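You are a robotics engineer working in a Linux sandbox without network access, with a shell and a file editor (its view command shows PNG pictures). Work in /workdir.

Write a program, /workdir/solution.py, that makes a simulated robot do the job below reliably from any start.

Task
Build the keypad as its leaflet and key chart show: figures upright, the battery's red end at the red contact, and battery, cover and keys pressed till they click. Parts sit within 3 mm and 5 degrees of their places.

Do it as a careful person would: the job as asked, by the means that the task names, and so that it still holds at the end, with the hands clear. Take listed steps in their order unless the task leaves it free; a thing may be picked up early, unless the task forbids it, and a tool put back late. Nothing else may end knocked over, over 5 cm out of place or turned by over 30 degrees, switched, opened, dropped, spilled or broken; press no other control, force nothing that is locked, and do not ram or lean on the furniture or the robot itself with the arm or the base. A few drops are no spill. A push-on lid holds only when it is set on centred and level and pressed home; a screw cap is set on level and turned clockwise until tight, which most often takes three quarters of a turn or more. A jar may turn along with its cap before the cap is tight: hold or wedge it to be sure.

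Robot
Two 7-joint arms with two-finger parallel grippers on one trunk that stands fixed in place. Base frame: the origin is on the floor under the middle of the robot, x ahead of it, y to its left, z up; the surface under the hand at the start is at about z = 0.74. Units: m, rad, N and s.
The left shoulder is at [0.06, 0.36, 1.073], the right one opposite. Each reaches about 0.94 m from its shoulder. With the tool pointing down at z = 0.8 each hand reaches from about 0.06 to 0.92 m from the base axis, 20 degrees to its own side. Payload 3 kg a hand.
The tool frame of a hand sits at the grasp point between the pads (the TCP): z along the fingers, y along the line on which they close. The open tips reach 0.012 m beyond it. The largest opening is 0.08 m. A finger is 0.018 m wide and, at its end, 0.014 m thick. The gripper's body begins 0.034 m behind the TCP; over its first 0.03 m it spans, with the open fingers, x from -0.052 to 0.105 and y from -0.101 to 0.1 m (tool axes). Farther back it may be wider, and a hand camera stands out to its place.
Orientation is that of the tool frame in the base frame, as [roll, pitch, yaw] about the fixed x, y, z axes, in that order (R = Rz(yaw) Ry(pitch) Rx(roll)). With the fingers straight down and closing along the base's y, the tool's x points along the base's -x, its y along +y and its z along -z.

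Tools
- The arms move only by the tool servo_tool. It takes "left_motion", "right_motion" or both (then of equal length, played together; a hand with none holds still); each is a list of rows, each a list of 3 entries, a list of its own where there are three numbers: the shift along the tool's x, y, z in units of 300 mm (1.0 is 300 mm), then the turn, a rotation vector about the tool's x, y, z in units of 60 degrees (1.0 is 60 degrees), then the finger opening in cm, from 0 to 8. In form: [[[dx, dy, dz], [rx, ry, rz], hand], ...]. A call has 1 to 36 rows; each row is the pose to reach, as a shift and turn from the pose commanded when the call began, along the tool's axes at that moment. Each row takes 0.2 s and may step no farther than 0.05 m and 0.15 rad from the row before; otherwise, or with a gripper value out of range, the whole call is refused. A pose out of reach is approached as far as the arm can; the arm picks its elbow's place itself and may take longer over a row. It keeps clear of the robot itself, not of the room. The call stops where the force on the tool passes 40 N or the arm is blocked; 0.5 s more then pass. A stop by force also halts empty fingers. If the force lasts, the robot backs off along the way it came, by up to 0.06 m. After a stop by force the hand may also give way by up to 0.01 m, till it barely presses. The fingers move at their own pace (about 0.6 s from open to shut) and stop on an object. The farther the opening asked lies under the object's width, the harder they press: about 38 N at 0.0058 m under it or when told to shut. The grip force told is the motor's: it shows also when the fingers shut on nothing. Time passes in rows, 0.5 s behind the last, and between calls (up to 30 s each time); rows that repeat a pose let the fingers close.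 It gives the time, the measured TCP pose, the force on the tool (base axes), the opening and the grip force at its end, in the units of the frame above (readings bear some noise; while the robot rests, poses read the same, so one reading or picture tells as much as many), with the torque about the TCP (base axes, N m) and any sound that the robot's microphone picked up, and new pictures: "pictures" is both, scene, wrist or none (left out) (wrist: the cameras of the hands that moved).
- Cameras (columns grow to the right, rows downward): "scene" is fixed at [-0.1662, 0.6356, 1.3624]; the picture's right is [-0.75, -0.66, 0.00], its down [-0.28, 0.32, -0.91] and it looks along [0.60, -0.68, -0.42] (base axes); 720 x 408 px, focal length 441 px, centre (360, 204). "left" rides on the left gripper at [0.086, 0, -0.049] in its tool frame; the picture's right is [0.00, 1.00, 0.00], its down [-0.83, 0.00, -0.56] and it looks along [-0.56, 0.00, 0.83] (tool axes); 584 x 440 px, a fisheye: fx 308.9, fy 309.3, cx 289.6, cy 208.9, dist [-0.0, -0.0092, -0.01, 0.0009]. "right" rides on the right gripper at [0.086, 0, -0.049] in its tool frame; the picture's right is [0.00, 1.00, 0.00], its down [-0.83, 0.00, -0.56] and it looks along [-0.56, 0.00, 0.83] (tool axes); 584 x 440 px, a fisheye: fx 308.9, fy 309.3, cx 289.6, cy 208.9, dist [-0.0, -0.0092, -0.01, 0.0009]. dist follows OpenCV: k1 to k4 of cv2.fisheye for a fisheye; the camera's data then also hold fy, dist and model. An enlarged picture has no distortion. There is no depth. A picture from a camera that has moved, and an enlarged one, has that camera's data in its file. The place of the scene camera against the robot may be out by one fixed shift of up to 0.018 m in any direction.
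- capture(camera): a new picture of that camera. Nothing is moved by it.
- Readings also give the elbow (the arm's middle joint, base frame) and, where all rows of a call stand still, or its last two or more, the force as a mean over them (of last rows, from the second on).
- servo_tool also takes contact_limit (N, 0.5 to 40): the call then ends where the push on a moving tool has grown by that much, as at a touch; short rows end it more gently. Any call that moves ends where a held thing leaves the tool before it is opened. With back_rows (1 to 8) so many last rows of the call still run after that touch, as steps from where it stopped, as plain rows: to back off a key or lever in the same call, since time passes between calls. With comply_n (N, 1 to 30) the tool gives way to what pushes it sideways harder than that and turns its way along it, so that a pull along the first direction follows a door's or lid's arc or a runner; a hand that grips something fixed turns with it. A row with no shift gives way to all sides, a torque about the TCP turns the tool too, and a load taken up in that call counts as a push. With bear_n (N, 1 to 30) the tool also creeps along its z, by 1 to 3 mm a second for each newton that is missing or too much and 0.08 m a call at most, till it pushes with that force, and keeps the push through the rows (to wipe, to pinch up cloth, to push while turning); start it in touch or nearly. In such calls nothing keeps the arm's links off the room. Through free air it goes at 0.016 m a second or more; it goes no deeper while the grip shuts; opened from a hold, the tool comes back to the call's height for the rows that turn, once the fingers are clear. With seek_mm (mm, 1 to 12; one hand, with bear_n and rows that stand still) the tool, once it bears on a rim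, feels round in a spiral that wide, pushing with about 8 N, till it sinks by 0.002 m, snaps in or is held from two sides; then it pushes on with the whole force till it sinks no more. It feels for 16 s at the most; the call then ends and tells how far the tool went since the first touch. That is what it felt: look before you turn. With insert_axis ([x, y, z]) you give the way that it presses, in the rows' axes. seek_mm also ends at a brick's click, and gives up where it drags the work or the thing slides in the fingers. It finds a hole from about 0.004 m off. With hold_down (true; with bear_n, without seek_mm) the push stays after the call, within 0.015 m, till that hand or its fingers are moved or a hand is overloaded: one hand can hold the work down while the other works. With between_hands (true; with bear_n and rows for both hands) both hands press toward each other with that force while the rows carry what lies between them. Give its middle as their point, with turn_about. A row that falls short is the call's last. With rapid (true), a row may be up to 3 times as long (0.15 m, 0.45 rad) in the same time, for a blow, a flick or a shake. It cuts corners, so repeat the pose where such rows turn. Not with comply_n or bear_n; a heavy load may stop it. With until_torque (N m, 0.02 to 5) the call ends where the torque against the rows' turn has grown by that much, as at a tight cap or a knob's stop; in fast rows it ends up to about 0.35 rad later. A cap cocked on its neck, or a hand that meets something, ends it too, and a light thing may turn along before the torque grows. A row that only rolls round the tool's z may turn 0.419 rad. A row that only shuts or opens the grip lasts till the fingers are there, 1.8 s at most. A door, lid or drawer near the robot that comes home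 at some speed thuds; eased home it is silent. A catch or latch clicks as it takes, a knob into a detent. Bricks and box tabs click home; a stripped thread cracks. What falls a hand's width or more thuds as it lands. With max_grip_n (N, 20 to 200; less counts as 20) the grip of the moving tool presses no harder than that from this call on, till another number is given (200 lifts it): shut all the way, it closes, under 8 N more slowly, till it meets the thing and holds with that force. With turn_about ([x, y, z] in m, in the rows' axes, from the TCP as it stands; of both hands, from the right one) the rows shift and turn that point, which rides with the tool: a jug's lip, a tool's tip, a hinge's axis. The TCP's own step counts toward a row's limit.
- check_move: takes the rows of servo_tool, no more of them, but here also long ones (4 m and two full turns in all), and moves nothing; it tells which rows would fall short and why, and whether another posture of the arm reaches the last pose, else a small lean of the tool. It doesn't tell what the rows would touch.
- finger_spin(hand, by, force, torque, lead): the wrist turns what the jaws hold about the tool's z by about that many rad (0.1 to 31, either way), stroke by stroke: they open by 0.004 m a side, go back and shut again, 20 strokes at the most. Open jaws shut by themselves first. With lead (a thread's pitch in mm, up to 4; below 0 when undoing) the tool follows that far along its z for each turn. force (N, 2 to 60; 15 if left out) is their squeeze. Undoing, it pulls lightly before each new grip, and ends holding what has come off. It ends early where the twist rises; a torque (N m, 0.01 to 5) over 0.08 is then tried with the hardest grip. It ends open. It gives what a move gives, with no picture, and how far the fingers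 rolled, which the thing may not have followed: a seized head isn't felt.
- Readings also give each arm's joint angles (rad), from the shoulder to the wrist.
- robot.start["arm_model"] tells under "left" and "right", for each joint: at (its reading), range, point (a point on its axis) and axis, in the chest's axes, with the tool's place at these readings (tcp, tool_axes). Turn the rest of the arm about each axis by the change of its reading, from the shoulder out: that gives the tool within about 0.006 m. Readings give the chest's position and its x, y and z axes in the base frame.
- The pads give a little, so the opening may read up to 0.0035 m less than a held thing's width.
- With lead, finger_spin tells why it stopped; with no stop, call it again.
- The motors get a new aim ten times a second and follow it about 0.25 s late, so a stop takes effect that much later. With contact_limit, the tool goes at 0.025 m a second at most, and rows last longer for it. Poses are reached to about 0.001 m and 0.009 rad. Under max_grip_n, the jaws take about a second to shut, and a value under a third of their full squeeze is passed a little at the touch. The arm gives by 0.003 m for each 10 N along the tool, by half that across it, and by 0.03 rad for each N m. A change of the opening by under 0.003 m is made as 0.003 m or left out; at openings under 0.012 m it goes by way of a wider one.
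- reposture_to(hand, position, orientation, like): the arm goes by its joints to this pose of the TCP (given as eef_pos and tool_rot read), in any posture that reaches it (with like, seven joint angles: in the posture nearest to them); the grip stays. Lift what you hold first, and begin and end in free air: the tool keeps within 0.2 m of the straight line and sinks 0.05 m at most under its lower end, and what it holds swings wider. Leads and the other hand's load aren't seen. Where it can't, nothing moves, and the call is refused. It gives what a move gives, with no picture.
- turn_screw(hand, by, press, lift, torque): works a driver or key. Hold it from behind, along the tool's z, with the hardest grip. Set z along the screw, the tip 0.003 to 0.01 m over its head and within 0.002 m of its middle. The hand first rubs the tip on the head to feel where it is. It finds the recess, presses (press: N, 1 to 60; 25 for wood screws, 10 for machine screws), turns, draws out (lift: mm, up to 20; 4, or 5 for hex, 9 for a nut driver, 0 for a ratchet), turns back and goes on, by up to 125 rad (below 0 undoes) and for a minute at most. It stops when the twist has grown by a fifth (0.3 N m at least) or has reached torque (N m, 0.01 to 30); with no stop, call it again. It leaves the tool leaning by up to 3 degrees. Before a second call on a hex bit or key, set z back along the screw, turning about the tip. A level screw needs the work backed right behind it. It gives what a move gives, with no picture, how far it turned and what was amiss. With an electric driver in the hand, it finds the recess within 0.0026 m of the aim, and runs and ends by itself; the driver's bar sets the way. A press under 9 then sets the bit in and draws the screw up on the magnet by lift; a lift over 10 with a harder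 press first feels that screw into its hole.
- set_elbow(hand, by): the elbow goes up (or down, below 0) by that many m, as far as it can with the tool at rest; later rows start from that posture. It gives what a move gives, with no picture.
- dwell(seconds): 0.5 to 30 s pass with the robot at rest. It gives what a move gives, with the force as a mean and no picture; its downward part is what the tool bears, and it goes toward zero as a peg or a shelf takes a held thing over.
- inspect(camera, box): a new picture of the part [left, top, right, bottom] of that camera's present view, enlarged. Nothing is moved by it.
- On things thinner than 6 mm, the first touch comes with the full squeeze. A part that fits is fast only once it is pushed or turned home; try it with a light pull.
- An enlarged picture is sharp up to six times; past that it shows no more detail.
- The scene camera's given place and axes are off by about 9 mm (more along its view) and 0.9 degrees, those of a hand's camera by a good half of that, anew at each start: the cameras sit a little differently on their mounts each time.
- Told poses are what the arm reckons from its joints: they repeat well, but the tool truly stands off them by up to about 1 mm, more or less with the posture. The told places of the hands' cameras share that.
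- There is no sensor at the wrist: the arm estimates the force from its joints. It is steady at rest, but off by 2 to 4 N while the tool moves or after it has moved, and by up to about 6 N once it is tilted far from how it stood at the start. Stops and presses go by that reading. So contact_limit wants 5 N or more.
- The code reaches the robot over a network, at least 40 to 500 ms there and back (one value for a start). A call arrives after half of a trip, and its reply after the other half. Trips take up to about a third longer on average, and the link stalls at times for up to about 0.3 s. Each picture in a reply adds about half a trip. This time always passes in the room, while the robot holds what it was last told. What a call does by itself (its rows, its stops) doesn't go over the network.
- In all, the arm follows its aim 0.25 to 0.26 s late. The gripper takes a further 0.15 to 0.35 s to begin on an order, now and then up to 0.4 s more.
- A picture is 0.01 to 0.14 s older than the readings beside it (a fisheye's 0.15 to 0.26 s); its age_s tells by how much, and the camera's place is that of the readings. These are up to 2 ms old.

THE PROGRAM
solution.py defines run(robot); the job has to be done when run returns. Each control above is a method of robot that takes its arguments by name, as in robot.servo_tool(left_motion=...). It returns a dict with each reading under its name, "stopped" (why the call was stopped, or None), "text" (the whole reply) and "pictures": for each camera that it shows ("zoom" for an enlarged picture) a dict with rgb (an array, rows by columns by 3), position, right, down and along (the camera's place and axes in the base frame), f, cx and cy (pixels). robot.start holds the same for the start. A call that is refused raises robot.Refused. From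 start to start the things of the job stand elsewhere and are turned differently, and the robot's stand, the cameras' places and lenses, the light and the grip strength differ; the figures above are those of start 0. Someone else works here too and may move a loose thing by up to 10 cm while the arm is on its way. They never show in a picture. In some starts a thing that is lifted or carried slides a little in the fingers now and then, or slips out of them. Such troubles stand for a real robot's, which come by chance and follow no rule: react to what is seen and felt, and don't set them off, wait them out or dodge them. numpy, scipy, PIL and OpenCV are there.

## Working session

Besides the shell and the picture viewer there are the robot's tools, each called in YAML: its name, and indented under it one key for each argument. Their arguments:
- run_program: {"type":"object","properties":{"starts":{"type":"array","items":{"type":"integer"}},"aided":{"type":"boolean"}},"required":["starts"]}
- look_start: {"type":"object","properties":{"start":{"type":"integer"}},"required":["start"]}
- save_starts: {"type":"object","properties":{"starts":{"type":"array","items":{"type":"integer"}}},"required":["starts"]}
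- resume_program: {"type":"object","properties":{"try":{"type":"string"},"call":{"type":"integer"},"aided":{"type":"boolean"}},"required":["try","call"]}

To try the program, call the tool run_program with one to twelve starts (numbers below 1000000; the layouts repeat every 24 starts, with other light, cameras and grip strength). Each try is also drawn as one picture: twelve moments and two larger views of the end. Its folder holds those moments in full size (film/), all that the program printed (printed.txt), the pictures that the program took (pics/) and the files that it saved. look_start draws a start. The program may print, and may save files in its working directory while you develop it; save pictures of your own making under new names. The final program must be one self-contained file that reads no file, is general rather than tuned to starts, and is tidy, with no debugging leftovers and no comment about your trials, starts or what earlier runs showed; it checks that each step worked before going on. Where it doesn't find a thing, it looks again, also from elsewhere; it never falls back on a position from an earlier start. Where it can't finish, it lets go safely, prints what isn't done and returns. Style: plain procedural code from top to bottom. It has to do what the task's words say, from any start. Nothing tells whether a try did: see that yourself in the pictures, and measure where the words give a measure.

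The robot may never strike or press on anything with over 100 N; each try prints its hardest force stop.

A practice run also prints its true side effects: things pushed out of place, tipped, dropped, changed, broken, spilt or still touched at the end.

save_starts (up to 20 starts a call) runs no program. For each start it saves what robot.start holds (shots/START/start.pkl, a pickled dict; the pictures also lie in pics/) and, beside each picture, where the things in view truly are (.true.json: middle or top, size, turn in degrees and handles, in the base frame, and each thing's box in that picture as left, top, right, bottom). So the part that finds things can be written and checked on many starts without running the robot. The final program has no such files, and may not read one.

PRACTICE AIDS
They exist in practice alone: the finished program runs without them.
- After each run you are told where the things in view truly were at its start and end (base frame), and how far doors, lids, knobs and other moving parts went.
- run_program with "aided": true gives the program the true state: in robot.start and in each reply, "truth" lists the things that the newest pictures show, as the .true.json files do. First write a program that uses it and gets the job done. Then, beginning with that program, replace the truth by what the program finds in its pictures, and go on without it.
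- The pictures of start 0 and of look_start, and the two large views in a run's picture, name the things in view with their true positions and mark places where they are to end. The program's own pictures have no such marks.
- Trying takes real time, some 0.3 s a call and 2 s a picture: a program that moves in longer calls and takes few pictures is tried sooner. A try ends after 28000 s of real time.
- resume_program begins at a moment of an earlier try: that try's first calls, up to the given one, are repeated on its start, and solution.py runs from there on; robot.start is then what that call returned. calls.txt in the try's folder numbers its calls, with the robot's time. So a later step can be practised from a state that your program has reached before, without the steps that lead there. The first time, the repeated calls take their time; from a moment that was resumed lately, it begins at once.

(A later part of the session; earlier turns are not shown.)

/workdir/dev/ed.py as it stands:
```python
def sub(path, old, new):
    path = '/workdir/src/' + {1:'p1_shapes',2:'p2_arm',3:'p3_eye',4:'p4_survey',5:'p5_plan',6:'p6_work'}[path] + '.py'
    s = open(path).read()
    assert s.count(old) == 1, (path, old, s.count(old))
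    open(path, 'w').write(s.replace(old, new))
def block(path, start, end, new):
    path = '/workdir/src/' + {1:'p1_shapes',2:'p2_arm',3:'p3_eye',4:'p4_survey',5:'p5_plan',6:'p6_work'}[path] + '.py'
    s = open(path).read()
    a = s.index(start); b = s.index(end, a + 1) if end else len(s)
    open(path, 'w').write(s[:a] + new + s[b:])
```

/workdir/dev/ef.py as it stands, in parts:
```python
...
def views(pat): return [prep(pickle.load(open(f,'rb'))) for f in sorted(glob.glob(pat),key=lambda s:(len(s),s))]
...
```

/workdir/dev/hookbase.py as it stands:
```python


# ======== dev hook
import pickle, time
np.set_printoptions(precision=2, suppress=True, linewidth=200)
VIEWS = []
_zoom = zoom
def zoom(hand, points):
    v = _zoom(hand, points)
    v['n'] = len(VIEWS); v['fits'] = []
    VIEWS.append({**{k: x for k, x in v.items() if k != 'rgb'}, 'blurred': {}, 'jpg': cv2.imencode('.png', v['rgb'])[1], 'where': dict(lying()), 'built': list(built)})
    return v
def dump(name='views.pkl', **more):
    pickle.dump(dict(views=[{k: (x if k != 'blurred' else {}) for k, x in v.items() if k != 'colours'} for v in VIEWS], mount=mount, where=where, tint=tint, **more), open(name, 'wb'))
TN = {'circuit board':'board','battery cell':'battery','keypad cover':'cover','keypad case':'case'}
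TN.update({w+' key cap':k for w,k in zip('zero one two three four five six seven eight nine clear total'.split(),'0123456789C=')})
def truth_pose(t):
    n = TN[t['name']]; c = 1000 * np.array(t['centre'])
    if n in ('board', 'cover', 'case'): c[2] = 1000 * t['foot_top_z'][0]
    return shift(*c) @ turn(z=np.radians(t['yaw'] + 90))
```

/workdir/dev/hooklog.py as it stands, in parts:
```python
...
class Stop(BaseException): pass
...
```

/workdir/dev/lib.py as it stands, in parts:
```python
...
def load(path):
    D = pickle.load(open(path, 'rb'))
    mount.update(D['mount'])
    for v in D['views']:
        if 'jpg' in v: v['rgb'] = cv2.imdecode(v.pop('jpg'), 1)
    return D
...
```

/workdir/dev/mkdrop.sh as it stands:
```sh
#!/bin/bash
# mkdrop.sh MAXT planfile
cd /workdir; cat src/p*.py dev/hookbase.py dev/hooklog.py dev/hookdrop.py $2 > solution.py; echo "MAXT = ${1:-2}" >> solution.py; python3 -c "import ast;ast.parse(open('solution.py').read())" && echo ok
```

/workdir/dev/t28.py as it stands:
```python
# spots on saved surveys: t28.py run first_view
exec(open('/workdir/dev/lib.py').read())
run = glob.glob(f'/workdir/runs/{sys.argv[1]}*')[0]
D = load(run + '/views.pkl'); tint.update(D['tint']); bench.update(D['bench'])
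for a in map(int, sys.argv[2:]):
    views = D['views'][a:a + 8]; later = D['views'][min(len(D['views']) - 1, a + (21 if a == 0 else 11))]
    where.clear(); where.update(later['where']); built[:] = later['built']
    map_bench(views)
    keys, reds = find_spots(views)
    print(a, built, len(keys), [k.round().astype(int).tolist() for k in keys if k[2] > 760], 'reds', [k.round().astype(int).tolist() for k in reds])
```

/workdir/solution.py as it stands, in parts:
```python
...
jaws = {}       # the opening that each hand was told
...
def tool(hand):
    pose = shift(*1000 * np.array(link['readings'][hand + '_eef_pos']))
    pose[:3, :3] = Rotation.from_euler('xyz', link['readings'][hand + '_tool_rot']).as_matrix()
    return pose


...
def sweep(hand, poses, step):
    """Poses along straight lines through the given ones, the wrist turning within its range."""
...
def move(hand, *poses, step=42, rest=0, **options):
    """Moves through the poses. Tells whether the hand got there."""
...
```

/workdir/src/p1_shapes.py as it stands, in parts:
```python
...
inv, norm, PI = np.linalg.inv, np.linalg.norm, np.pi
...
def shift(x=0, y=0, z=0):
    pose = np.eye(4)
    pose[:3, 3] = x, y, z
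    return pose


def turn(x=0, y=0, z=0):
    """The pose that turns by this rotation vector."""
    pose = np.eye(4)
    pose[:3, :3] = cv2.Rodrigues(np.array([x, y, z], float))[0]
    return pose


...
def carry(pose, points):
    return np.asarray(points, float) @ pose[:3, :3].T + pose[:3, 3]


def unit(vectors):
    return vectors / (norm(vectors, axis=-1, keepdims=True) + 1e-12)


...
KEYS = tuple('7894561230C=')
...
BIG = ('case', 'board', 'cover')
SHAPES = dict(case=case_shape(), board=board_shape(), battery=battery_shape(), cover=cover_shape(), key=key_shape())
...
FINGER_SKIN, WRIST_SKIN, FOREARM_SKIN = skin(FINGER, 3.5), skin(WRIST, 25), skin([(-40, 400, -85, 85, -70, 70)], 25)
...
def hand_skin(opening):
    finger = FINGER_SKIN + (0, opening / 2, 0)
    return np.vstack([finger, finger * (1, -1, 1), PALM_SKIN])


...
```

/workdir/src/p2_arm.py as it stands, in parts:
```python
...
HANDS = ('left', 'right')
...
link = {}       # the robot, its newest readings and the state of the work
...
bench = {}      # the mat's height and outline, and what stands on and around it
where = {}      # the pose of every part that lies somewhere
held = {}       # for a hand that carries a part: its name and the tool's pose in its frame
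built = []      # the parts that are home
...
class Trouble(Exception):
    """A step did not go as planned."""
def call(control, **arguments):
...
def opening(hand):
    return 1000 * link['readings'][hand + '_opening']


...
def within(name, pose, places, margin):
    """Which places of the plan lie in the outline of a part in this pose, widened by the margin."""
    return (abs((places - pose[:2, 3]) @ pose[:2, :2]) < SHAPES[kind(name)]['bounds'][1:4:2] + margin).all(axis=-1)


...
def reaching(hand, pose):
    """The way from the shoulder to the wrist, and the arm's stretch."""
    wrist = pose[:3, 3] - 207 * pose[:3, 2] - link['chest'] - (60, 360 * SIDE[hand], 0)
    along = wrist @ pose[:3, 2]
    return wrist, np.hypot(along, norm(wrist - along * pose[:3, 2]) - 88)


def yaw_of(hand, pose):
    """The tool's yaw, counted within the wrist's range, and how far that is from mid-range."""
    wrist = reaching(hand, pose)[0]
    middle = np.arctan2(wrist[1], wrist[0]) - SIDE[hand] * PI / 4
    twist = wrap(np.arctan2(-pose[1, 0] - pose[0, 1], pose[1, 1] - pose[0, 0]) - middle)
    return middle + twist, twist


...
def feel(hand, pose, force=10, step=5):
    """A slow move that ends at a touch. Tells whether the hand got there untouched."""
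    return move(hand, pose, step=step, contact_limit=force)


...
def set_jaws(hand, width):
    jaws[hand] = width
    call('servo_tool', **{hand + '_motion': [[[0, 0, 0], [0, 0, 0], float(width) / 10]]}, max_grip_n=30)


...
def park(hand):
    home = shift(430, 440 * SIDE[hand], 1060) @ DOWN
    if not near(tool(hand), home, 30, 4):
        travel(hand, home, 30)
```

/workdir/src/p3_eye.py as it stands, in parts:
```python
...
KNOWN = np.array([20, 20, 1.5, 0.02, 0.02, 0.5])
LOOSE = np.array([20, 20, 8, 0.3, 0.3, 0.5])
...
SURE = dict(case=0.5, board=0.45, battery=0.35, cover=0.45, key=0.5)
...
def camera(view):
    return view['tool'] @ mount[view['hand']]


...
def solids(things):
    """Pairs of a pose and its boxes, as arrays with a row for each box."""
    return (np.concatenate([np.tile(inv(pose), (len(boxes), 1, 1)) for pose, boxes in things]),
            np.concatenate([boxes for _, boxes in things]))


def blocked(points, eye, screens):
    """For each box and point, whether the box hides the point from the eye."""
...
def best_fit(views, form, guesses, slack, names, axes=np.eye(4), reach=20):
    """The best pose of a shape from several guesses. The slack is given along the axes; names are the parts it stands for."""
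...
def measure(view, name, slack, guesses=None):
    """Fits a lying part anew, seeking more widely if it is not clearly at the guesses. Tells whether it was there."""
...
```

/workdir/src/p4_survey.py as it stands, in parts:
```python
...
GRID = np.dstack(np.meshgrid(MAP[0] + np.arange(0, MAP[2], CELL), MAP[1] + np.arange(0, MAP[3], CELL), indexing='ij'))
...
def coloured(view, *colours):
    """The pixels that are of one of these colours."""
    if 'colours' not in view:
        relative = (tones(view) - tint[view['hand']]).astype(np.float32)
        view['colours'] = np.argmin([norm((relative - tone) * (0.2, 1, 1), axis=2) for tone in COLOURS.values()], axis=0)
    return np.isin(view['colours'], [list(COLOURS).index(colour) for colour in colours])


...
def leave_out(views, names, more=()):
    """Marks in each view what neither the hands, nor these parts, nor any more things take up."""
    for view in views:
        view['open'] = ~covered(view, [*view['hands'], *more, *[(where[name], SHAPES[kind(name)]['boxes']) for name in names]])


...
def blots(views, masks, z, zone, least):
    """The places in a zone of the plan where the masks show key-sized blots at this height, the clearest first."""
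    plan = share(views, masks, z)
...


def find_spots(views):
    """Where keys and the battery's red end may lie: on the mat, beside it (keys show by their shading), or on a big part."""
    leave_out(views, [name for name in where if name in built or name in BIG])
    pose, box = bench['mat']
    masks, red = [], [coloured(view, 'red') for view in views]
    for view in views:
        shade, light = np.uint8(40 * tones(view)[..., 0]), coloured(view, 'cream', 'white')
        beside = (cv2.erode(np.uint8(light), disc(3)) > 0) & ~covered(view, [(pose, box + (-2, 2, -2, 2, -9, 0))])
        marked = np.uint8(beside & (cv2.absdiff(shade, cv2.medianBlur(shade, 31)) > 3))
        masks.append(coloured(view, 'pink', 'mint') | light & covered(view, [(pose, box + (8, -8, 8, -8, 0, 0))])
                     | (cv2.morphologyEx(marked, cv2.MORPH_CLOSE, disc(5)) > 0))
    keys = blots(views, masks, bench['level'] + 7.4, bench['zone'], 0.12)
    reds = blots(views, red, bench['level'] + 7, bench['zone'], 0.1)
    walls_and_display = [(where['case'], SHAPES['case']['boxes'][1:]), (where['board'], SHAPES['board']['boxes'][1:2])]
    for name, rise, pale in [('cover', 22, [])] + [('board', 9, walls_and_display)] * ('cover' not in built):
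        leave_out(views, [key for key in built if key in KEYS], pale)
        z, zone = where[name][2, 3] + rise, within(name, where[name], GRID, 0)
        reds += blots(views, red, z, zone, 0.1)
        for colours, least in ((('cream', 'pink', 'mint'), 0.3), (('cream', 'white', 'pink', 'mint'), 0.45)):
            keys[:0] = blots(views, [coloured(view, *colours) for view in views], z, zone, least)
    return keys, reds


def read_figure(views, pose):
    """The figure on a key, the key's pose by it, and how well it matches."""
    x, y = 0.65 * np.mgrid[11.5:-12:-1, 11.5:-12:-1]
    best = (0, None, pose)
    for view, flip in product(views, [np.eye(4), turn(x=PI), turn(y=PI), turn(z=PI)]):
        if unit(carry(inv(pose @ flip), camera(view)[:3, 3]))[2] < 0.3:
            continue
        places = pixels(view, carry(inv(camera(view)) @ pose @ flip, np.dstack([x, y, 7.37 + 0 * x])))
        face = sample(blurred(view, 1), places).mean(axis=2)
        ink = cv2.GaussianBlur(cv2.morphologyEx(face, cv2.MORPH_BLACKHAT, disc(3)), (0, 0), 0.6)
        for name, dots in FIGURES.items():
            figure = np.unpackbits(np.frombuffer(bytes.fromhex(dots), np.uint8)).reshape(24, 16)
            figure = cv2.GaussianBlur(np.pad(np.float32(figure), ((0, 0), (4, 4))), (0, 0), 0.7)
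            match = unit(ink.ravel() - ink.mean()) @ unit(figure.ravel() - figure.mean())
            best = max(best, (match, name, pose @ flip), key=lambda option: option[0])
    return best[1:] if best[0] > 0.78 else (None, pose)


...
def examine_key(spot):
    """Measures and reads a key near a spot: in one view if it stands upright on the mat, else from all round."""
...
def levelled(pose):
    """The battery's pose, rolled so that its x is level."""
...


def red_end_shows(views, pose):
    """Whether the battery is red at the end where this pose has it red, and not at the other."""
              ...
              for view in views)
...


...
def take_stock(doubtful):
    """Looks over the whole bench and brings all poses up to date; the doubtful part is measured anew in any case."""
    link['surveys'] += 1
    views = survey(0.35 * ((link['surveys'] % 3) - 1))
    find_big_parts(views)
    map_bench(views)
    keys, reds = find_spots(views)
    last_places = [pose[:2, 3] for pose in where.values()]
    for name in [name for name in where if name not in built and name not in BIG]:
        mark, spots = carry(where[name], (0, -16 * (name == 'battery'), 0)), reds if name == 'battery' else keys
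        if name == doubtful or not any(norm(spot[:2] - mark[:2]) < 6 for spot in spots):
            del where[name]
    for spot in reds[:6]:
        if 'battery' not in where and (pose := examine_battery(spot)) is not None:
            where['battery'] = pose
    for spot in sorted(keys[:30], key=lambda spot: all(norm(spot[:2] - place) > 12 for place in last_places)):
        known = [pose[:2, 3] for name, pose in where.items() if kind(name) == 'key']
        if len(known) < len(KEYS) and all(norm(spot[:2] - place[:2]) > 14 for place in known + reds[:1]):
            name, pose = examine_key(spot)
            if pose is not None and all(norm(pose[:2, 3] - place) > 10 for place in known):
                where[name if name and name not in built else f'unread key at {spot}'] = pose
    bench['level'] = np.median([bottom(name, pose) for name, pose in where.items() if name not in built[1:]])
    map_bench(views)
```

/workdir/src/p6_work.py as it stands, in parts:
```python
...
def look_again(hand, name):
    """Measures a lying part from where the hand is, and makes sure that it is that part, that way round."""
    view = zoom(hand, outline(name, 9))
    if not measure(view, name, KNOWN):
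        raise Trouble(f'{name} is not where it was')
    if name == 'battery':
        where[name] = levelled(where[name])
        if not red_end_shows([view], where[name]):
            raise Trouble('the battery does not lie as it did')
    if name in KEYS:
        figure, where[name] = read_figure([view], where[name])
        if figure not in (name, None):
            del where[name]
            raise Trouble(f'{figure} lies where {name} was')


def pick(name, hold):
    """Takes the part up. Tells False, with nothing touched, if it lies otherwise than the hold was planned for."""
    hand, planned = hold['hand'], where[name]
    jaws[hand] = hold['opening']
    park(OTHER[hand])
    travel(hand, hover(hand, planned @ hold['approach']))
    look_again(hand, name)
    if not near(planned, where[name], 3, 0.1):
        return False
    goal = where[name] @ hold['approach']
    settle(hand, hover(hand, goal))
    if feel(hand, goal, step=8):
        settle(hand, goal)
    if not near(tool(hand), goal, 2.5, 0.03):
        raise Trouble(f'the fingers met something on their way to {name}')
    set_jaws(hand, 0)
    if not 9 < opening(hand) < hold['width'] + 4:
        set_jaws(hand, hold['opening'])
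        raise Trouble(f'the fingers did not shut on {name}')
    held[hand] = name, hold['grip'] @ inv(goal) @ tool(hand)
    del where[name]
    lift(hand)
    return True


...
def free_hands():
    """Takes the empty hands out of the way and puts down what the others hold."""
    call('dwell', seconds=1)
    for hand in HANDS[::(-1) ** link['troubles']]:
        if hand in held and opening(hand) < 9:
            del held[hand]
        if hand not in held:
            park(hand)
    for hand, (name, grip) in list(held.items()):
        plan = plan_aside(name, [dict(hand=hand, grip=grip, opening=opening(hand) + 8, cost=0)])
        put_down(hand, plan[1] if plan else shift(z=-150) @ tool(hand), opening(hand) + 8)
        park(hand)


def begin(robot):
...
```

```bash
cd /workdir && cat > dev/t29.py <<'E'
# model distance between the arms at all watcher views
exec(open('/workdir/dev/lib.py').read())
link['chest'] = np.array([0, 0, 1073.])
def pts(hand, pose):
    wrist, way = carry(pose, (0, 0, -207)), reaching(hand, pose)[0]
    to_elbow = (0, 0, np.sqrt(max(0, 327 ** 2 - (0.42 * norm(way)) ** 2))) - 0.58 * way
    forearm = shift(*wrist) @ turn(z=np.arctan2(to_elbow[1], to_elbow[0])) @ turn(y=-np.arcsin(unit(to_elbow)[2]))
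    return np.vstack([carry(pose, hand_skin(60)[::7]), carry(pose, WRIST_SKIN), carry(forearm, FOREARM_SKIN)])
out = []
for r in sorted(glob.glob('/workdir/runs/03[0-3]_*')):
    D = pickle.load(open(r + '/views.pkl', 'rb')); ds = []
    for v in D['views']:
        (L, _), (R, _) = v['hands']
        if norm(L[:3, 3] - R[:3, 3]) < 420:
            ds.append((round(KDTree(pts('left', L)).query(pts('right', R))[0].min()), v['n'], v['hand'][0]))
    print(r[-11:], sorted(ds)[:4])
E
timeout 500 python3 dev/t29.py; cat dev/t25.py
```

```text
/030_start3 [(80, 36, 'r'), (89, 47, 'l'), (89, 69, 'l'), (91, 37, 'r')]
/030_start5 [(42, 47, 'l'), (42, 48, 'l'), (42, 49, 'l'), (89, 36, 'r')]
/030_start6 [(62, 49, 'r'), (63, 48, 'r'), (75, 37, 'r'), (78, 36, 'r')]
/030_start7 [(80, 57, 'l'), (82, 36, 'r'), (84, 58, 'l'), (85, 59, 'l')]
031_start32 [(73, 58, 'l'), (74, 36, 'r'), (78, 59, 'l'), (78, 60, 'l')]
031_start33 [(75, 61, 'l'), (79, 36, 'r'), (79, 62, 'l'), (79, 63, 'l')]
031_start34 [(40, 36, 'r'), (42, 37, 'r'), (54, 48, 'l'), (56, 49, 'l')]
031_start35 [(25, 30, 'r'), (77, 28, 'l'), (84, 70, 'l'), (91, 46, 'l')]
031_start36 [(42, 47, 'l'), (43, 46, 'l'), (75, 37, 'r'), (78, 36, 'r')]
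031_start38 [(43, 44, 'l'), (44, 46, 'l'), (45, 47, 'l'), (46, 45, 'l')]
032_start40 [(68, 46, 'r'), (70, 47, 'r'), (82, 36, 'r'), (84, 37, 'r')]
032_start42 [(64, 49, 'l'), (64, 50, 'l'), (65, 48, 'l'), (80, 51, 'l')]
032_start43 [(28, 163, 'l'), (34, 164, 'l'), (37, 78, 'l'), (39, 255, 'l')]
032_start45 [(42, 36, 'r'), (46, 37, 'r'), (88, 44, 'l'), (94, 45, 'l')]
032_start46 [(87, 45, 'l'), (90, 36, 'r'), (93, 57, 'l'), (97, 46, 'l')]
032_start47 [(40, 36, 'r'), (41, 37, 'r'), (41, 39, 'r'), (42, 38, 'r')]
033_start48 [(4, 331, 'l'), (20, 318, 'l'), (25, 239, 'l'), (29, 330, 'l')]
033_start50 [(41, 37, 'l'), (41, 84, 'l'), (42, 38, 'l'), (42, 83, 'l')]
033_start52 [(46, 36, 'r'), (50, 37, 'r'), (52, 82, 'l'), (59, 83, 'l')]
033_start53 [(49, 78, 'l'), (50, 79, 'l'), (87, 36, 'r'), (89, 37, 'r')]
033_start57 [(58, 80, 'r'), (59, 81, 'r'), (86, 36, 'r'), (86, 37, 'r')]
033_start62 [(48, 82, 'l'), (49, 86, 'l'), (50, 87, 'l'), (51, 83, 'l')]
# watcher viewpoints for the big parts over all layouts
exec(open('/workdir/dev/t10.py').read().split("if __name__")[0])
def elbow_(hand):
    S = link['chest'] + (60, 360 * SIDE[hand], 0); W = reaching(hand, TOOL[hand])[0]; d = norm(W)
    a = (327 ** 2 - 393 ** 2 + d * d) / (2 * d); side = unit(np.cross((0, 0, 1), W)); up = unit(np.cross(W, side))
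    return S + a * unit(W) + np.sqrt(max(327 ** 2 - a * a, 100)) * up
HOME = dict(TOOL); OPEN = dict(left=80, right=80); opening = lambda h: OPEN[h]
def travel(hand, pose, slack=6): TOOL[hand] = pose
def park(hand): TOOL[hand] = HOME[hand]
for s in map(int, sys.argv[1:]):
    setup(s); out = []
    for name in PARTS[:3]:
        if name == 'cover':
            for key in KEYS:
                if not at_its_turn(key, lambda n: next(holds(n), None)): aside(key, [])
        if name in BIG:
            for k in range(3):
                hold = plan_direct(name)
                if hold or not aside(name, out): break
            hand = hold['hand']; eye = OTHER[hand]; jaws.update(left=80, right=80); jaws[hand] = 0
            held[hand] = name, hold['grip']; del where[name]; OPEN[hand] = hold['width']
            TOOL[hand] = hover(hand, seat(name) @ hold['grip'])
            out.append(f"{name} {hand[0]} c{hold['cost']:.1f} z{TOOL[hand][:3, 2].round(1)} y{TOOL[hand][:3, 1].round(0)}")
            for yaw in (1, 1.9, 0.3):
                try:
                    look_from([eye], carry(lying()[name], MARKS[name][::7, :3]), 300, yaw * SIDE[hand], names=list(lying()))
                    C = TOOL[eye] @ mount[eye]; ray = seat(name)[:3, 3] - C[:3, 3]
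                    F = SHAPES[name]; E = F['edges']; E = E[(E[:, 2] > 17.5) & (E[:, 0] < 40)] if name == 'cover' else E
                    vis = 1 - blocked(carry(lying()[name], E[:, :3]), C[:3, 3], solids([(TOOL[hand], hand_boxes(OPEN[hand]))])).any(axis=0).mean()
                    out.append(f'[{norm(ray):.0f} az{np.degrees(np.arctan2(ray[1], ray[0])):.0f} vis{vis:.1f}]')
                except Trouble: out.append('[NONE]')
            held.clear(); TOOL.update(HOME); OPEN[hand] = 80
        where[name] = seat(name); built.append(name)
    print(s, *out, flush=True)
```

```bash
cd /workdir && cat > /tmp/probe.py <<'E'

def run(robot):
    np.set_printoptions(precision=3, suppress=True, linewidth=200)
    link.update(robot=robot, readings=robot.start, chest=np.array([0, 0, 1073.]), fitting=None); jaws['right'] = 80
    goal = shift(635.6, -161.2, 1028); goal[:3, :3] = Rotation.from_euler('xyz', [3.135, 0.356, -2.244]).as_matrix()
    show = lambda r: print(r.get('stopped'), *[np.array(r[k]) for k in ('left_eef_pos', 'left_wrist_force', 'left_joint angles', 'right_eef_pos', 'right_wrist_force')])
    show(robot.start)
    path = sweep('right', [tool('right'), goal], 42)
    for part in (path[:5], path[5:7], path[7:9], path[9:]):
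        if part: move('right', *part); show(link['readings'])
    robot.capture(camera='scene'); robot.capture(camera='right')
E
cat src/p*.py /tmp/probe.py > solution.py
```

```text
(no output)
```

resume_program:
  try: "031_start36"
  call: 95
  aided: true

```text
start 36: the program ran to its end; ended at 227 s after 6 calls; force stops 0; side effects: np board is still touched; picture: runs/035_start36/film.png
truly, at the start (base frame, m): circuit board middle [0.816, 0.175, 0.77], turned -90.0 degrees; battery cell middle [0.712, 0.259, 0.756], turned -142.0 degrees; keypad cover middle [0.815, -0.165, 0.76], turned -90.0 degrees; seven key cap middle [0.823, 0.264, 0.756], turned -59.0 degrees; eight key cap middle [0.753, -0.076, 0.756], turned -142.0 degrees; nine key cap middle [0.605, 0.034, 0.756], turned 155.0 degrees; four key cap middle [0.8, -0.26, 0.756], turned -48.0 degrees; five key cap middle [0.913, 0.168, 0.756], turned 89.0 degrees; six key cap middle [0.57, -0.142, 0.756], turned -159.0 degrees; one key cap middle [0.607, -0.091, 0.756], turned -168.0 degrees; two key cap middle [0.608, 0.139, 0.756], turned -160.0 degrees; three key cap middle [0.89, -0.062, 0.756], turned -129.0 degrees; zero key cap middle [0.635, -0.135, 0.756], turned -88.0 degrees; clear key cap middle [0.713, 0.142, 0.756], turned 152.0 degrees; total key cap middle [0.589, 0.085, 0.756], turned -30.0 degrees; peg middle [0.62, -0.37, 0.746], turned 5.0 degrees
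truly, at the end (base frame, m): circuit board middle [0.742, 0.005, 0.826], turned -90.0 degrees; battery cell middle [0.712, 0.259, 0.756], turned -142.0 degrees; keypad cover middle [0.815, -0.165, 0.76], turned -90.0 degrees; seven key cap middle [0.823, 0.264, 0.756], turned -59.0 degrees; eight key cap middle [0.753, -0.076, 0.756], turned -142.0 degrees; nine key cap middle [0.605, 0.034, 0.756], turned 155.0 degrees; four key cap middle [0.8, -0.26, 0.756], turned -48.0 degrees; five key cap middle [0.913, 0.168, 0.756], turned 89.0 degrees; six key cap middle [0.57, -0.142, 0.756], turned -159.0 degrees; one key cap middle [0.607, -0.091, 0.756], turned -168.0 degrees; two key cap middle [0.608, 0.139, 0.756], turned -160.0 degrees; three key cap middle [0.89, -0.062, 0.756], turned -129.0 degrees; zero key cap middle [0.635, -0.135, 0.756], turned -88.0 degrees; clear key cap middle [0.713, 0.142, 0.756], turned 152.0 degrees; total key cap middle [0.589, 0.085, 0.756], turned -30.0 degrees; keypad case middle [0.74, 0.005, 0.767], turned -90.0 degrees
None [0.798 0.004 0.84 ] [-0.7 -0.1  0.3] [ 0.812  1.143 -0.569  1.086  0.51   0.787  0.29 ] [ 0.429 -0.44   1.059] [-0.2 -0.2  1.6]
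None [0.798 0.005 0.839] [ 0.4  0.6 -0.7] [ 0.812  1.143 -0.569  1.086  0.51   0.785  0.29 ] [ 0.533 -0.3    1.043] [-0.4 -0.4  0.2]
None [0.797 0.004 0.839] [-0.7  0.9  0.6] [ 0.812  1.143 -0.569  1.087  0.51   0.785  0.29 ] [ 0.573 -0.245  1.039] [0.5 1.2 2.9]
None [0.798 0.005 0.839] [0.1 0.9 1.1] [ 0.812  1.143 -0.569  1.087  0.508  0.785  0.29 ] [ 0.615 -0.19   1.031] [-0.5  0.8  2.7]
None [0.797 0.004 0.839] [-0.8  1.2  0.9] [ 0.812  1.143 -0.569  1.086  0.508  0.785  0.29 ] [ 0.636 -0.16   1.028] [1.  0.4 2.3]
```

```bash
cd /workdir && grep -h "examine_key" runs/033*/log.txt | grep -E "sc \[[^]]*,[^]]*,[^]]*\]" | grep -v "75[5-7]\.[0-9]\]) (None" | cut -c14-190; grep -h -A12 "DROPPED" runs/033_start5[2-7]/log.txt runs/033_start62/log.txt | grep -E "!!|pick" | cut -c1-150 | head -50
```

```text
]  = examine_key ([ 718.  -148.   769.2]) (8, <[ 719.  -148.   771.8] [ 6. 11. 57.]>) sc [0.48, 0.47, 0.96, 0.84] v60 err [ 0.   0.  -0.2] [-0.  11.8  0.4] tilt 12
]  = examine_key ([ 716.  -332.   756.6]) (4, <[ 717.4 -331.2  758.9] [ 46. -97. -97.]>) sc [0.45, 0.52, 0.87, 0.73] v77 err [ 0.4 -0.2 -0.1] [-28.4 -87.2 -33.2] tilt 90
]  = examine_key ([ 704.  -128.   801.7]) (None, None) sc [0.36, 0.38, 0.53, 0.36] v119 
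]  = examine_key ([ 704.  -130.   801.7]) (None, None) sc [0.35, 0.39, 0.55, 0.25] v122 
]  = examine_key ([ 704.  -128.   801.7]) (None, None) sc [0.32, 0.33, 0.54, 0.37] v165 
]  = examine_key ([ 704.  -132.   801.7]) (None, None) sc [0.45, 0.51, 0.54, 0.24] v168 
]  = examine_key ([ 704.  -126.   801.5]) (None, None) sc [0.35, 0.37, 0.55, 0.27] v218 
]  = examine_key ([ 704.  -130.   801.5]) (None, None) sc [0.35, 0.4, 0.54, 0.25] v221 
]  = examine_key ([ 704.  -128.   801.7]) (None, None) sc [0.36, 0.41, 0.6, 0.25] v261 
]  = examine_key ([ 704.  -130.   801.7]) (None, None) sc [0.35, 0.42, 0.53, 0.28] v264 
]  = examine_key ([ 704.  -128.   801.7]) (None, None) sc [0.34, 0.34, 0.5, 0.28] v300 
]  = examine_key ([ 704.  -132.   801.7]) (None, None) sc [0.44, 0.5, 0.54, 0.25] v303 
]  = examine_key ([ 704.  -128.   801.7]) (5, <[ 703.7 -131.1  800.4] [ 29.  33. -86.]>) sc [0.35, 0.38, 0.6, 0.78] v341 err [-0.3 -0.1  0.4] [39.2  2.9 -0.8] tilt 40
]  = examine_key ([ 710.  -134.   801.6]) (5, <[ 713.6 -132.2  798.8] [  5.  13. -91.]>) sc [0.5, 0.55, 0.94, 0.67] v354 err [-0.4 -0.2 -0.2] [11.   5.1 -1. ] tilt 13
]  = examine_key ([ 724.  -240.   756.9]) (6, <[ 724.4 -238.7  757.8] [-95.  48.  95.]>) sc [0.54, 0.63, 0.9, 0.74] v373 err [ 0.4  0.3 -0.2] [-72.6 -53.1   0.4] tilt 90
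]  = examine_key ([690.  -24.  768.8]) (None, <[688.5 -22.6 768.6] [ 94. 153.   1.]>) sc [0.94, 0.94, 0.94, 0.69, 0.74, 0.73, 0.64] v59 
]   = examine_key ([651.1 114.5 758. ]) (4, <[653.7 118.1 757.3] [ 47. -81.  46.]>) sc [0.59, 0.76, 0.95, 0.64] v76 err [ 0.7  0.1 -0.7] [ 78.  -45.8   0.3] tilt 90
]  = examine_key ([706.   74.  756.4]) (7, <[704.3  74.2 757.5] [-54. -78. -54.]>) sc [0.58, 0.58, 0.97, 0.75, 0.71, 0.69] v100 err [-0.7  0.2 -0.5] [-84.4 -31.   -0. ] tilt 90
]  = examine_key ([698.  -24.  769.2]) (7, <[696.9 -23.9 769.1] [ 0.  0. 28.]>) sc [0.98, 0.98, 0.98, 0.85] v57 err [-0.1 -0.9  0.1] [0.5 0.1 0.2] tilt 0
]  = examine_key ([ 736.  -180.   756.5]) (6, <[ 736.3 -181.7  758.9] [82. 43. 44.]>) sc [0.57, 0.55, 0.9, 0.6] v128 err [ 0.3 -0.7 -0.1] [78.9 47.3 39.3] tilt 90
]  = examine_key ([804.  -88.  771.5]) (7, <[802.4 -88.3 768. ] [-81.  71.  71.]>) sc [0.43, 0.66, 0.86, 0.72, 0.66, 0.59] v59 err [-0.6 -0.3 -0. ] [-96.9 -13.6  -0.4] tilt 98
]  = examine_key ([704.  126.  768.7]) (8, <[703.8 125.5 771.4] [89. 15. 15.]>) sc [0.44, 0.44, 0.84, 0.72] v74 err [-1.2 -0.5 -0.6] [88.6 19.2 11. ] tilt 90
]  = examine_key ([686.  150.  801.6]) (None, <[685.  148.5 798.2] [ 1. 96.  0.]>) sc [0.61, 0.63, 0.93, 0.73, 0.72, 0.73, 0.74] v99 
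]  = examine_key ([686.  146.  801.6]) (None, <[684.4 144.  796.8] [ -18. -173.   -1.]>) sc [0.67, 0.96, 0.96, 0.77, 0.72, 0.69, 0.7] v170 
]   = examine_key ([652.4   2.6 758.9]) (2, <[652.5   0.3 758.5] [  29. -111. -110.]>) sc [0.53, 0.6, 0.96, 0.71] v174 err [-0.5  0.3 -0.5] [-79.2 -43.3   1.4] tilt 90
]  = examine_key ([724.  -76.  769.1]) (8, <[724.1 -76.2 769.1] [ -0.  -0. 127.]>) sc [0.91, 0.91, 0.91, 0.74] v60 err [ 1.1 -0.2  0.1] [ 0.2 -0.2  0.4] tilt 0
]   = examine_key ([620.  210.3 758.2]) (7, <[624.3 208.7 757.5] [-111.   30.  110.]>) sc [0.58, 0.77, 0.94, 0.55] v109 err [ 0.3 -0.3 -0.5] [-45.5 -78.4  -0.1] tilt 90
]   = examine_key ([603.6   1.7 759.2]) (9, <[602.6   2.2 758.9] [-53.  90. -90.]>) sc [0.7, 0.71, 0.95, 0.67, 0.69, 0.67, 0.65] v148 err [ 0.6 -0.8 -0.1] [43.2 78.8  0.5] tilt 
[ 134    276s] !! 4 DROPPED at [740. -18. 822.] case [740.   4.] sc [] v42
[ 175    374s]  pick (0, {hand: left, grip: <[-0.  -0.   7.8] [-127.  127.    0.]>, width: 18.00, opening: 28.00, cost: 0.29})
[ 189    434s]   !! 0 DROPPED at [609.  53. 821.] case [740.   4.] sc [] v60
[ 218    501s]  pick (unread key at [690.   -24.   768.83], {hand: left, grip: <[  1.1   0.  -17.1] [ -0. -14.  -0.]>, width: 22.47, opening: 27.47, c
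[ 241    572s]  pick (5, {hand: left, grip: <[ 1.8 -0.  10.4] [-176.    0.   38.]>, width: 20.00, opening: 27.00, cost: 1.78})
[ 319    722s]  !! 7 DROPPED at [727.  56. 821.] case [741.   5.] sc [] v86
[ 355    812s]  pick (7, {hand: left, grip: <[11.3  0.   1.2] [  -0. -106.    0.]>, width: 23.48, opening: 31.48, cost: 0.94})
[ 373    858s] pick (7, {hand: left, grip: <[ 0.1  0.  14.3] [180.   0.  -1.]>, width: 20.00, opening: 27.00, cost: 0.17})
[ 156    319s] !! 7 DROPPED at [696. -24. 821.] case [740. -45.] sc [] v43
[ 188    393s]  pick (7, {hand: right, grip: <[ 0.  -0.6  9. ] [-123. -123.   -9.]>, width: 18.00, opening: 25.00, cost: 1.16})
[ 206    436s] pick (8, {hand: right, grip: <[ 0.  -0.1  7.8] [-127. -127.   -1.]>, width: 18.00, opening: 25.00, cost: 1.06})
[ 220    461s] !! 8 DROPPED at [ 848. -240.  821.] case [740. -45.] sc [] v60
[ 252    534s]  pick (8, {hand: right, grip: <[-0.  -1.3  9.9] [-118.  118.   18.]>, width: 26.84, opening: 34.84, cost: 1.36})
[ 266    565s]  pick (0, {hand: right, grip: <[ 1.4  0.  10.2] [-177.   -0.   31.]>, width: 25.92, opening: 33.92, cost: 1.65})
[ 437    839s]   !! 5 DROPPED at [710. 136. 821.] case [739. -44.] sc [] v101
[ 464    903s] pick (5, {hand: left, grip: <[-0.   0.1 14.3] [127. 127.  -1.]>, width: 18.00, opening: 25.00, cost: 0.46})
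[ 506    980s]  !! 6 DROPPED at [737. -81. 822.] case [739. -43.] sc [] v116
[ 534   1047s]  pick (6, {hand: right, grip: <[ 0. 13.  2.] [ 88. -88.  55.]>, width: 18.00, opening: 25.00, cost: 1.66})
[ 552   1090s] pick (6, {hand: right, grip: <[ 0.   0.1 14.3] [ 127. -127.    0.]>, width: 18.00, opening: 25.00, cost: 0.38})
[ 147    314s] !! 7 DROPPED at [813. -78. 821.] case [739. 156.] sc [] v43
[ 184    415s] pick (8, {hand: left, grip: <[0.  0.  7.8] [127. 127.  -0.]>, width: 18.00, opening: 28.00, cost: 0.65})
[ 199    448s] !! 8 DROPPED at [683. 147. 821.] case [739. 155.] sc [] v60
[ 232    533s]  pick (8, {hand: right, grip: <[ 0.  19.6  1.7] [ 87. -87.  56.]>, width: 18.00, opening: 22.40, cost: 3.98})
[ 249    583s]  pick (C, {hand: left, grip: <[-0.   1.8 10.5] [113. 113. -26.]>, width: 23.14, opening: 31.14, cost: 1.41})
[ 639   1361s]  !! 2 DROPPED at [688. 175. 822.] case [740. 154.] sc [] v155
[ 677   1465s]  pick (unread key at [686.   146.   801.65], {hand: right, grip: <[  0.   -2.4 -17. ] [-26. -26. -87.]>, width: 18.00, opening: 25.00, 
[ 700   1519s]  pick (2, {hand: left, grip: <[ 0.  12.5  1.2] [ 81. -81.  61.]>, width: 18.00, opening: 25.00, cost: 1.52})
[ 926   1962s]   !! = DROPPED at [665.  23. 822.] case [740. 154.] sc [] v219
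[ 951   2026s] pick (=, {hand: left, grip: <[-0.  -0.1 14.3] [-127. -127.   -0.]>, width: 18.00, opening: 28.00, cost: -0.17})
[ 161    306s] !! 8 DROPPED at [754. -13. 821.] case [739. -45.] sc [] v46
[ 194    378s]  pick (8, {hand: right, grip: <[ 0.   1.5 17.7] [116. 116. -21.]>, width: 26.85, opening: 31.85, cost: 5.84})
[ 210    437s] pick (5, {hand: left, grip: <[ 0.  -0.   7.8] [-127. -127.   -0.]>, width: 18.00, opening: 25.00, cost: 1.26})
[ 343    669s]  !! 7 DROPPED at [752. -40. 822.] case [740. -44.] sc [] v90
[ 383    765s]  pick (unread key at [694.   38.  756.6], {hand: left, grip: <[  2.4   0.  -10.7] [ -0. -34.   0.]>, width: 20.00, opening: 30.00, cost
[ 410    825s]  pick (7, {hand: left, grip: <[-10.6   0.    0.5] [136.  -0. 118.]>, width: 20.00, opening: 27.00, cost: 1.35})
[ 508    978s]  !! 9 DROPPED at [744. -85. 823.] case [739. -42.] sc [] v123
[ 554   1102s]  pick (unread key at [ 670.   -158.    756.58], {hand: right, grip: <[  0.    3.5 -16.7] [ 40.  40. -83.]>, width: 18.00, opening: 25.0
[ 587   1179s]  pick (9, {hand: left, grip: <[  0.  -11.6   0.7] [-76. -76. -65.]>, width: 18.00, opening: 25.00, cost: 1.25})
```

```bash
cd /workdir && cat > /tmp/e4.py <<'E'
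exec(open('dev/ed.py').read())
block(4, '''    if score < 0.4:
        return None, None
    eye, yaw''', '''def levelled''', '''    if score < 0.4 and spot[2] < bench['level'] + 12:
        return None, None
    eye, yaw = camera(views[0])[:3, 3], yaw_of(views[0]['hand'], views[0]['tool'])[0]
    places = [eye + (place - eye) * (spot[2] + z - eye[2]) / (place[2] - eye[2])
              for place, heights in ((pose[:3, 3], (-7, -2, 3, 9)), (spot, (-3, 3))) for z in heights]
    attitudes = [turn(z=yaw) @ side for side in sides for yaw in yaws]
    attitudes += [turn(*vector) for vector in Rotation.random(120, random_state=0).as_rotvec()]
    for swing in (2.1, -2.1, 1, -1, 3.1):
        views.append(close_view(spot, 32, yaw + swing, [views[0]['hand']]))
        if len(views) > 2:
            guesses = [shift(*place) @ attitude for place in places for attitude in attitudes] if len(views) < 4 else [pose]
            pose, score = best_fit(views, form, guesses, LOOSE, ['?'])
            name, pose = read_figure(views, pose)
            if name or score < 0.4:
                break
    if not name and pose[2, 2] > 0:
        pose = pose @ turn(x=PI)
    buried = blocked(pose[None, :3, 3], pose[:3, 3], solids([(where[part], SHAPES[part]['cores']) for part in BIG])).any()
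    return (name, pose) if name or score > SURE['key'] and not buried else (None, None)


''')
E
python3 /tmp/e4.py
cat > dev/t30.py <<'E'
# replay multi-view key examinations
exec(open('/workdir/dev/lib.py').read())
import re
link['chest'] = np.array([0, 0, 1073.])
for r in sys.argv[1:]:
    run = glob.glob(f'/workdir/runs/{r}*')[0]; D = load(run + '/views.pkl'); bench.update(D['bench'])
    for l in open(run + '/log.txt'):
        m = re.search(r'examine_key \(\[([^\]]*)\]\) \((\S+), .*sc \[([^\]]*)\] v(\d+)', l)
        if not m: continue
        spot = np.array(m.group(1).split(), float); sc = m.group(3).split(','); last = int(m.group(4))
        if len(sc) < 4 or m.group(2) == 'None' and spot[2] < 760 and '<' not in l: continue
        vs = iter(D['views'][last - len(sc) + 2:last + 1] + [D['views'][last]] * 5)
        v0 = D['views'][last]; where.clear(); where.update(v0['where']); built[:] = v0['built']
        close_view = lambda *a: next(vs)
        t = time.time(); name, pose = examine_key(spot)
        print(r, spot, 'was', m.group(2), sc[3], 'now', name, None if pose is None else (pose[:3, 3].round(1), pose[2, 2].round(2)), round(time.time() - t), flush=True)
E
ulimit -v 3000000; timeout 550 python3 dev/t30.py 033_start50
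```

```text
033_start50 [ 718.  -148.   769.2] was 8  0.84 now 8 (array([ 719. , -148. ,  771.8]), np.float64(0.98)) 9
033_start50 [ 716.  -332.   756.6] was 4  0.73 now 4 (array([ 717.4, -331.2,  758.9]), np.float64(0.0)) 9
033_start50 [ 704.  -128.   801.7] was None  0.36 now 5 (array([ 703.6, -131.2,  800.5]), np.float64(0.77)) 9
033_start50 [ 704.  -130.   801.7] was None  0.25 now 5 (array([ 703.5, -131.2,  800.1]), np.float64(0.77)) 9
033_start50 [ 704.  -128.   801.7] was None  0.37 now 5 (array([ 703.7, -131.2,  800.5]), np.float64(0.77)) 9
033_start50 [ 704.  -132.   801.7] was None  0.24 now 5 (array([ 703.6, -131.3,  800.4]), np.float64(0.77)) 10
033_start50 [ 704.  -126.   801.5] was None  0.27 now None None 9
033_start50 [ 704.  -130.   801.5] was None  0.25 now 5 (array([ 703.4, -131.2,  800.5]), np.float64(0.77)) 10
033_start50 [ 704.  -128.   801.7] was None  0.25 now 5 (array([ 703.5, -131.2,  800.3]), np.float64(0.77)) 10
033_start50 [ 704.  -130.   801.7] was None  0.28 now 5 (array([ 703.5, -131.3,  800.3]), np.float64(0.77)) 10
033_start50 [ 704.  -128.   801.7] was None  0.28 now 5 (array([ 703.6, -131.3,  800.5]), np.float64(0.77)) 10
033_start50 [ 704.  -132.   801.7] was None  0.25 now 5 (array([ 703.6, -131.4,  800.1]), np.float64(0.77)) 9
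033_start50 [ 704.  -128.   801.7] was 5  0.78 now 5 (array([ 703.7, -131.1,  800.4]), np.float64(0.77)) 9
033_start50 [ 710.  -134.   801.6] was 5  0.67 now 5 (array([ 713.6, -132.2,  798.8]), np.float64(0.98)) 9
033_start50 [ 724.  -240.   756.9] was 6  0.74 now 6 (array([ 724.4, -238.7,  757.8]), np.float64(0.0)) 9
```

```bash
cd /workdir && cat > /tmp/e5.py <<'E'
exec(open('dev/ed.py').read())
block(4, '''    walls_and_display = ''', '''def read_figure''', '''    layers = [('cover', 22, [])]
    if 'cover' not in built:
        walls, display = (where['case'], SHAPES['case']['boxes'][1:]), (where['board'], SHAPES['board']['boxes'][1:2])
        layers += [('board', 9, [walls, display]), ('board', 28, [walls])]
    for name, rise, pale in layers:
        leave_out(views, [key for key in built if key in KEYS], pale)
        z, zone = where[name][2, 3] + rise, within(name, where[name], GRID, 0)
        reds += blots(views, red, z, zone, 0.1)
        for colours, least in ((('cream', 'pink', 'mint'), 0.3), (('cream', 'white', 'pink', 'mint'), 0.45)):
            spots = blots(views, [coloured(view, *colours) for view in views], z, zone, least)
            keys = keys + spots if rise > 23 else spots + keys     # the display's pale top gives false spots
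    return keys, reds


''')
sub(4, '''bench['zone'], 0.12)''', '''bench['zone'], 0.12)[:28]''')
sub(4, '''sorted(keys[:30], key''', '''sorted(keys, key''')
E
python3 /tmp/e5.py; python3 dev/t28.py 033_start48 0 63 100; python3 dev/t28.py 032_start43 0 45;  python3 dev/t28.py 030_start3 0; python3 dev/t28.py 031_start33 0
```

```text
0 ['case'] 25 [[870, 210, 786], [870, 232, 786]] reds [[650, 146, 756], [828, 198, 767]]
63 ['case', 'board', 'battery'] 27 [[800, 34, 787], [798, 78, 787], [800, 32, 787]] reds [[752, 34, 768], [750, 28, 787]]
100 ['case', 'board', 'battery'] 30 [[798, 34, 787], [794, 74, 787]] reds [[752, 34, 768], [748, 28, 787]]
0 ['case'] 29 [[870, 258, 787], [870, 282, 787], [870, 258, 787], [870, 282, 787]] reds [[886, 210, 756], [828, 248, 768]]
45 ['case', 'board', 'battery'] 30 [[770, 108, 770], [770, 108, 770], [794, 84, 789], [796, 122, 789], [766, 110, 789], [734, 142, 789]] reds [[754, 84, 770], [748, 80, 789]]
0 ['case'] 25 [[870, 234, 786], [870, 210, 786], [870, 234, 786]] reds [[842, 368, 755], [828, 200, 767]]
0 ['case'] 25 [[870, 334, 786], [870, 306, 786], [870, 334, 786], [870, 306, 786]] reds [[608, 256, 756], [828, 300, 767]]
```

```bash
cd /workdir && cat > /tmp/e6.py <<'E'
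exec(open('dev/ed.py').read())
block(6, '''    if not measure(view, name, KNOWN):
        raise Trouble(f'{name} is not where it was')''', '''def pick''', '''    found = measure(view, name, KNOWN)
    if found and name == 'battery':
        where[name] = levelled(where[name])
        found = red_end_shows([view], where[name])
    if found and name in KEYS:
        figure, where[name] = read_figure([view], where[name])
        found = figure in (name, None)
    if not found:
        del where[name]
        raise Trouble(f'{name} does not lie as it did')


''')
sub(6, '''    call('dwell', seconds=1)
    for hand in HANDS[::(-1) ** link['troubles']]:
        if hand in held and opening(hand) < 9:
            del held[hand]
        if hand not in held:
            park(hand)
''', '''    for hand in HANDS[::(-1) ** link['troubles']]:
        if jaws[hand] == 0:
            set_jaws(hand, 0)
        if hand in held and opening(hand) < 9:
            del held[hand]
        if hand not in held and jaws[hand] == 0 and opening(hand) > 3:     # a part that slipped hangs on by some corner
            feel(hand, shift(z=-100) @ tool(hand))
            set_jaws(hand, opening(hand) + 8)
        if hand not in held:
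            park(hand)
''')
E
python3 /tmp/e6.py
cat > dev/plan2.py <<'E'
SEED = 2
def plan_drops(r):
    return {'board': [r.uniform(2, 120)], 'battery': [r.uniform(2, 60)], 'cover': [r.uniform(2, 120)]}, {}
_work_on = work_on
def work_on(name):
    if name == '8': raise Stop()
    return _work_on(name)
E
dev/mkdrop.sh 10 dev/plan2.py
```

```text
ok
```

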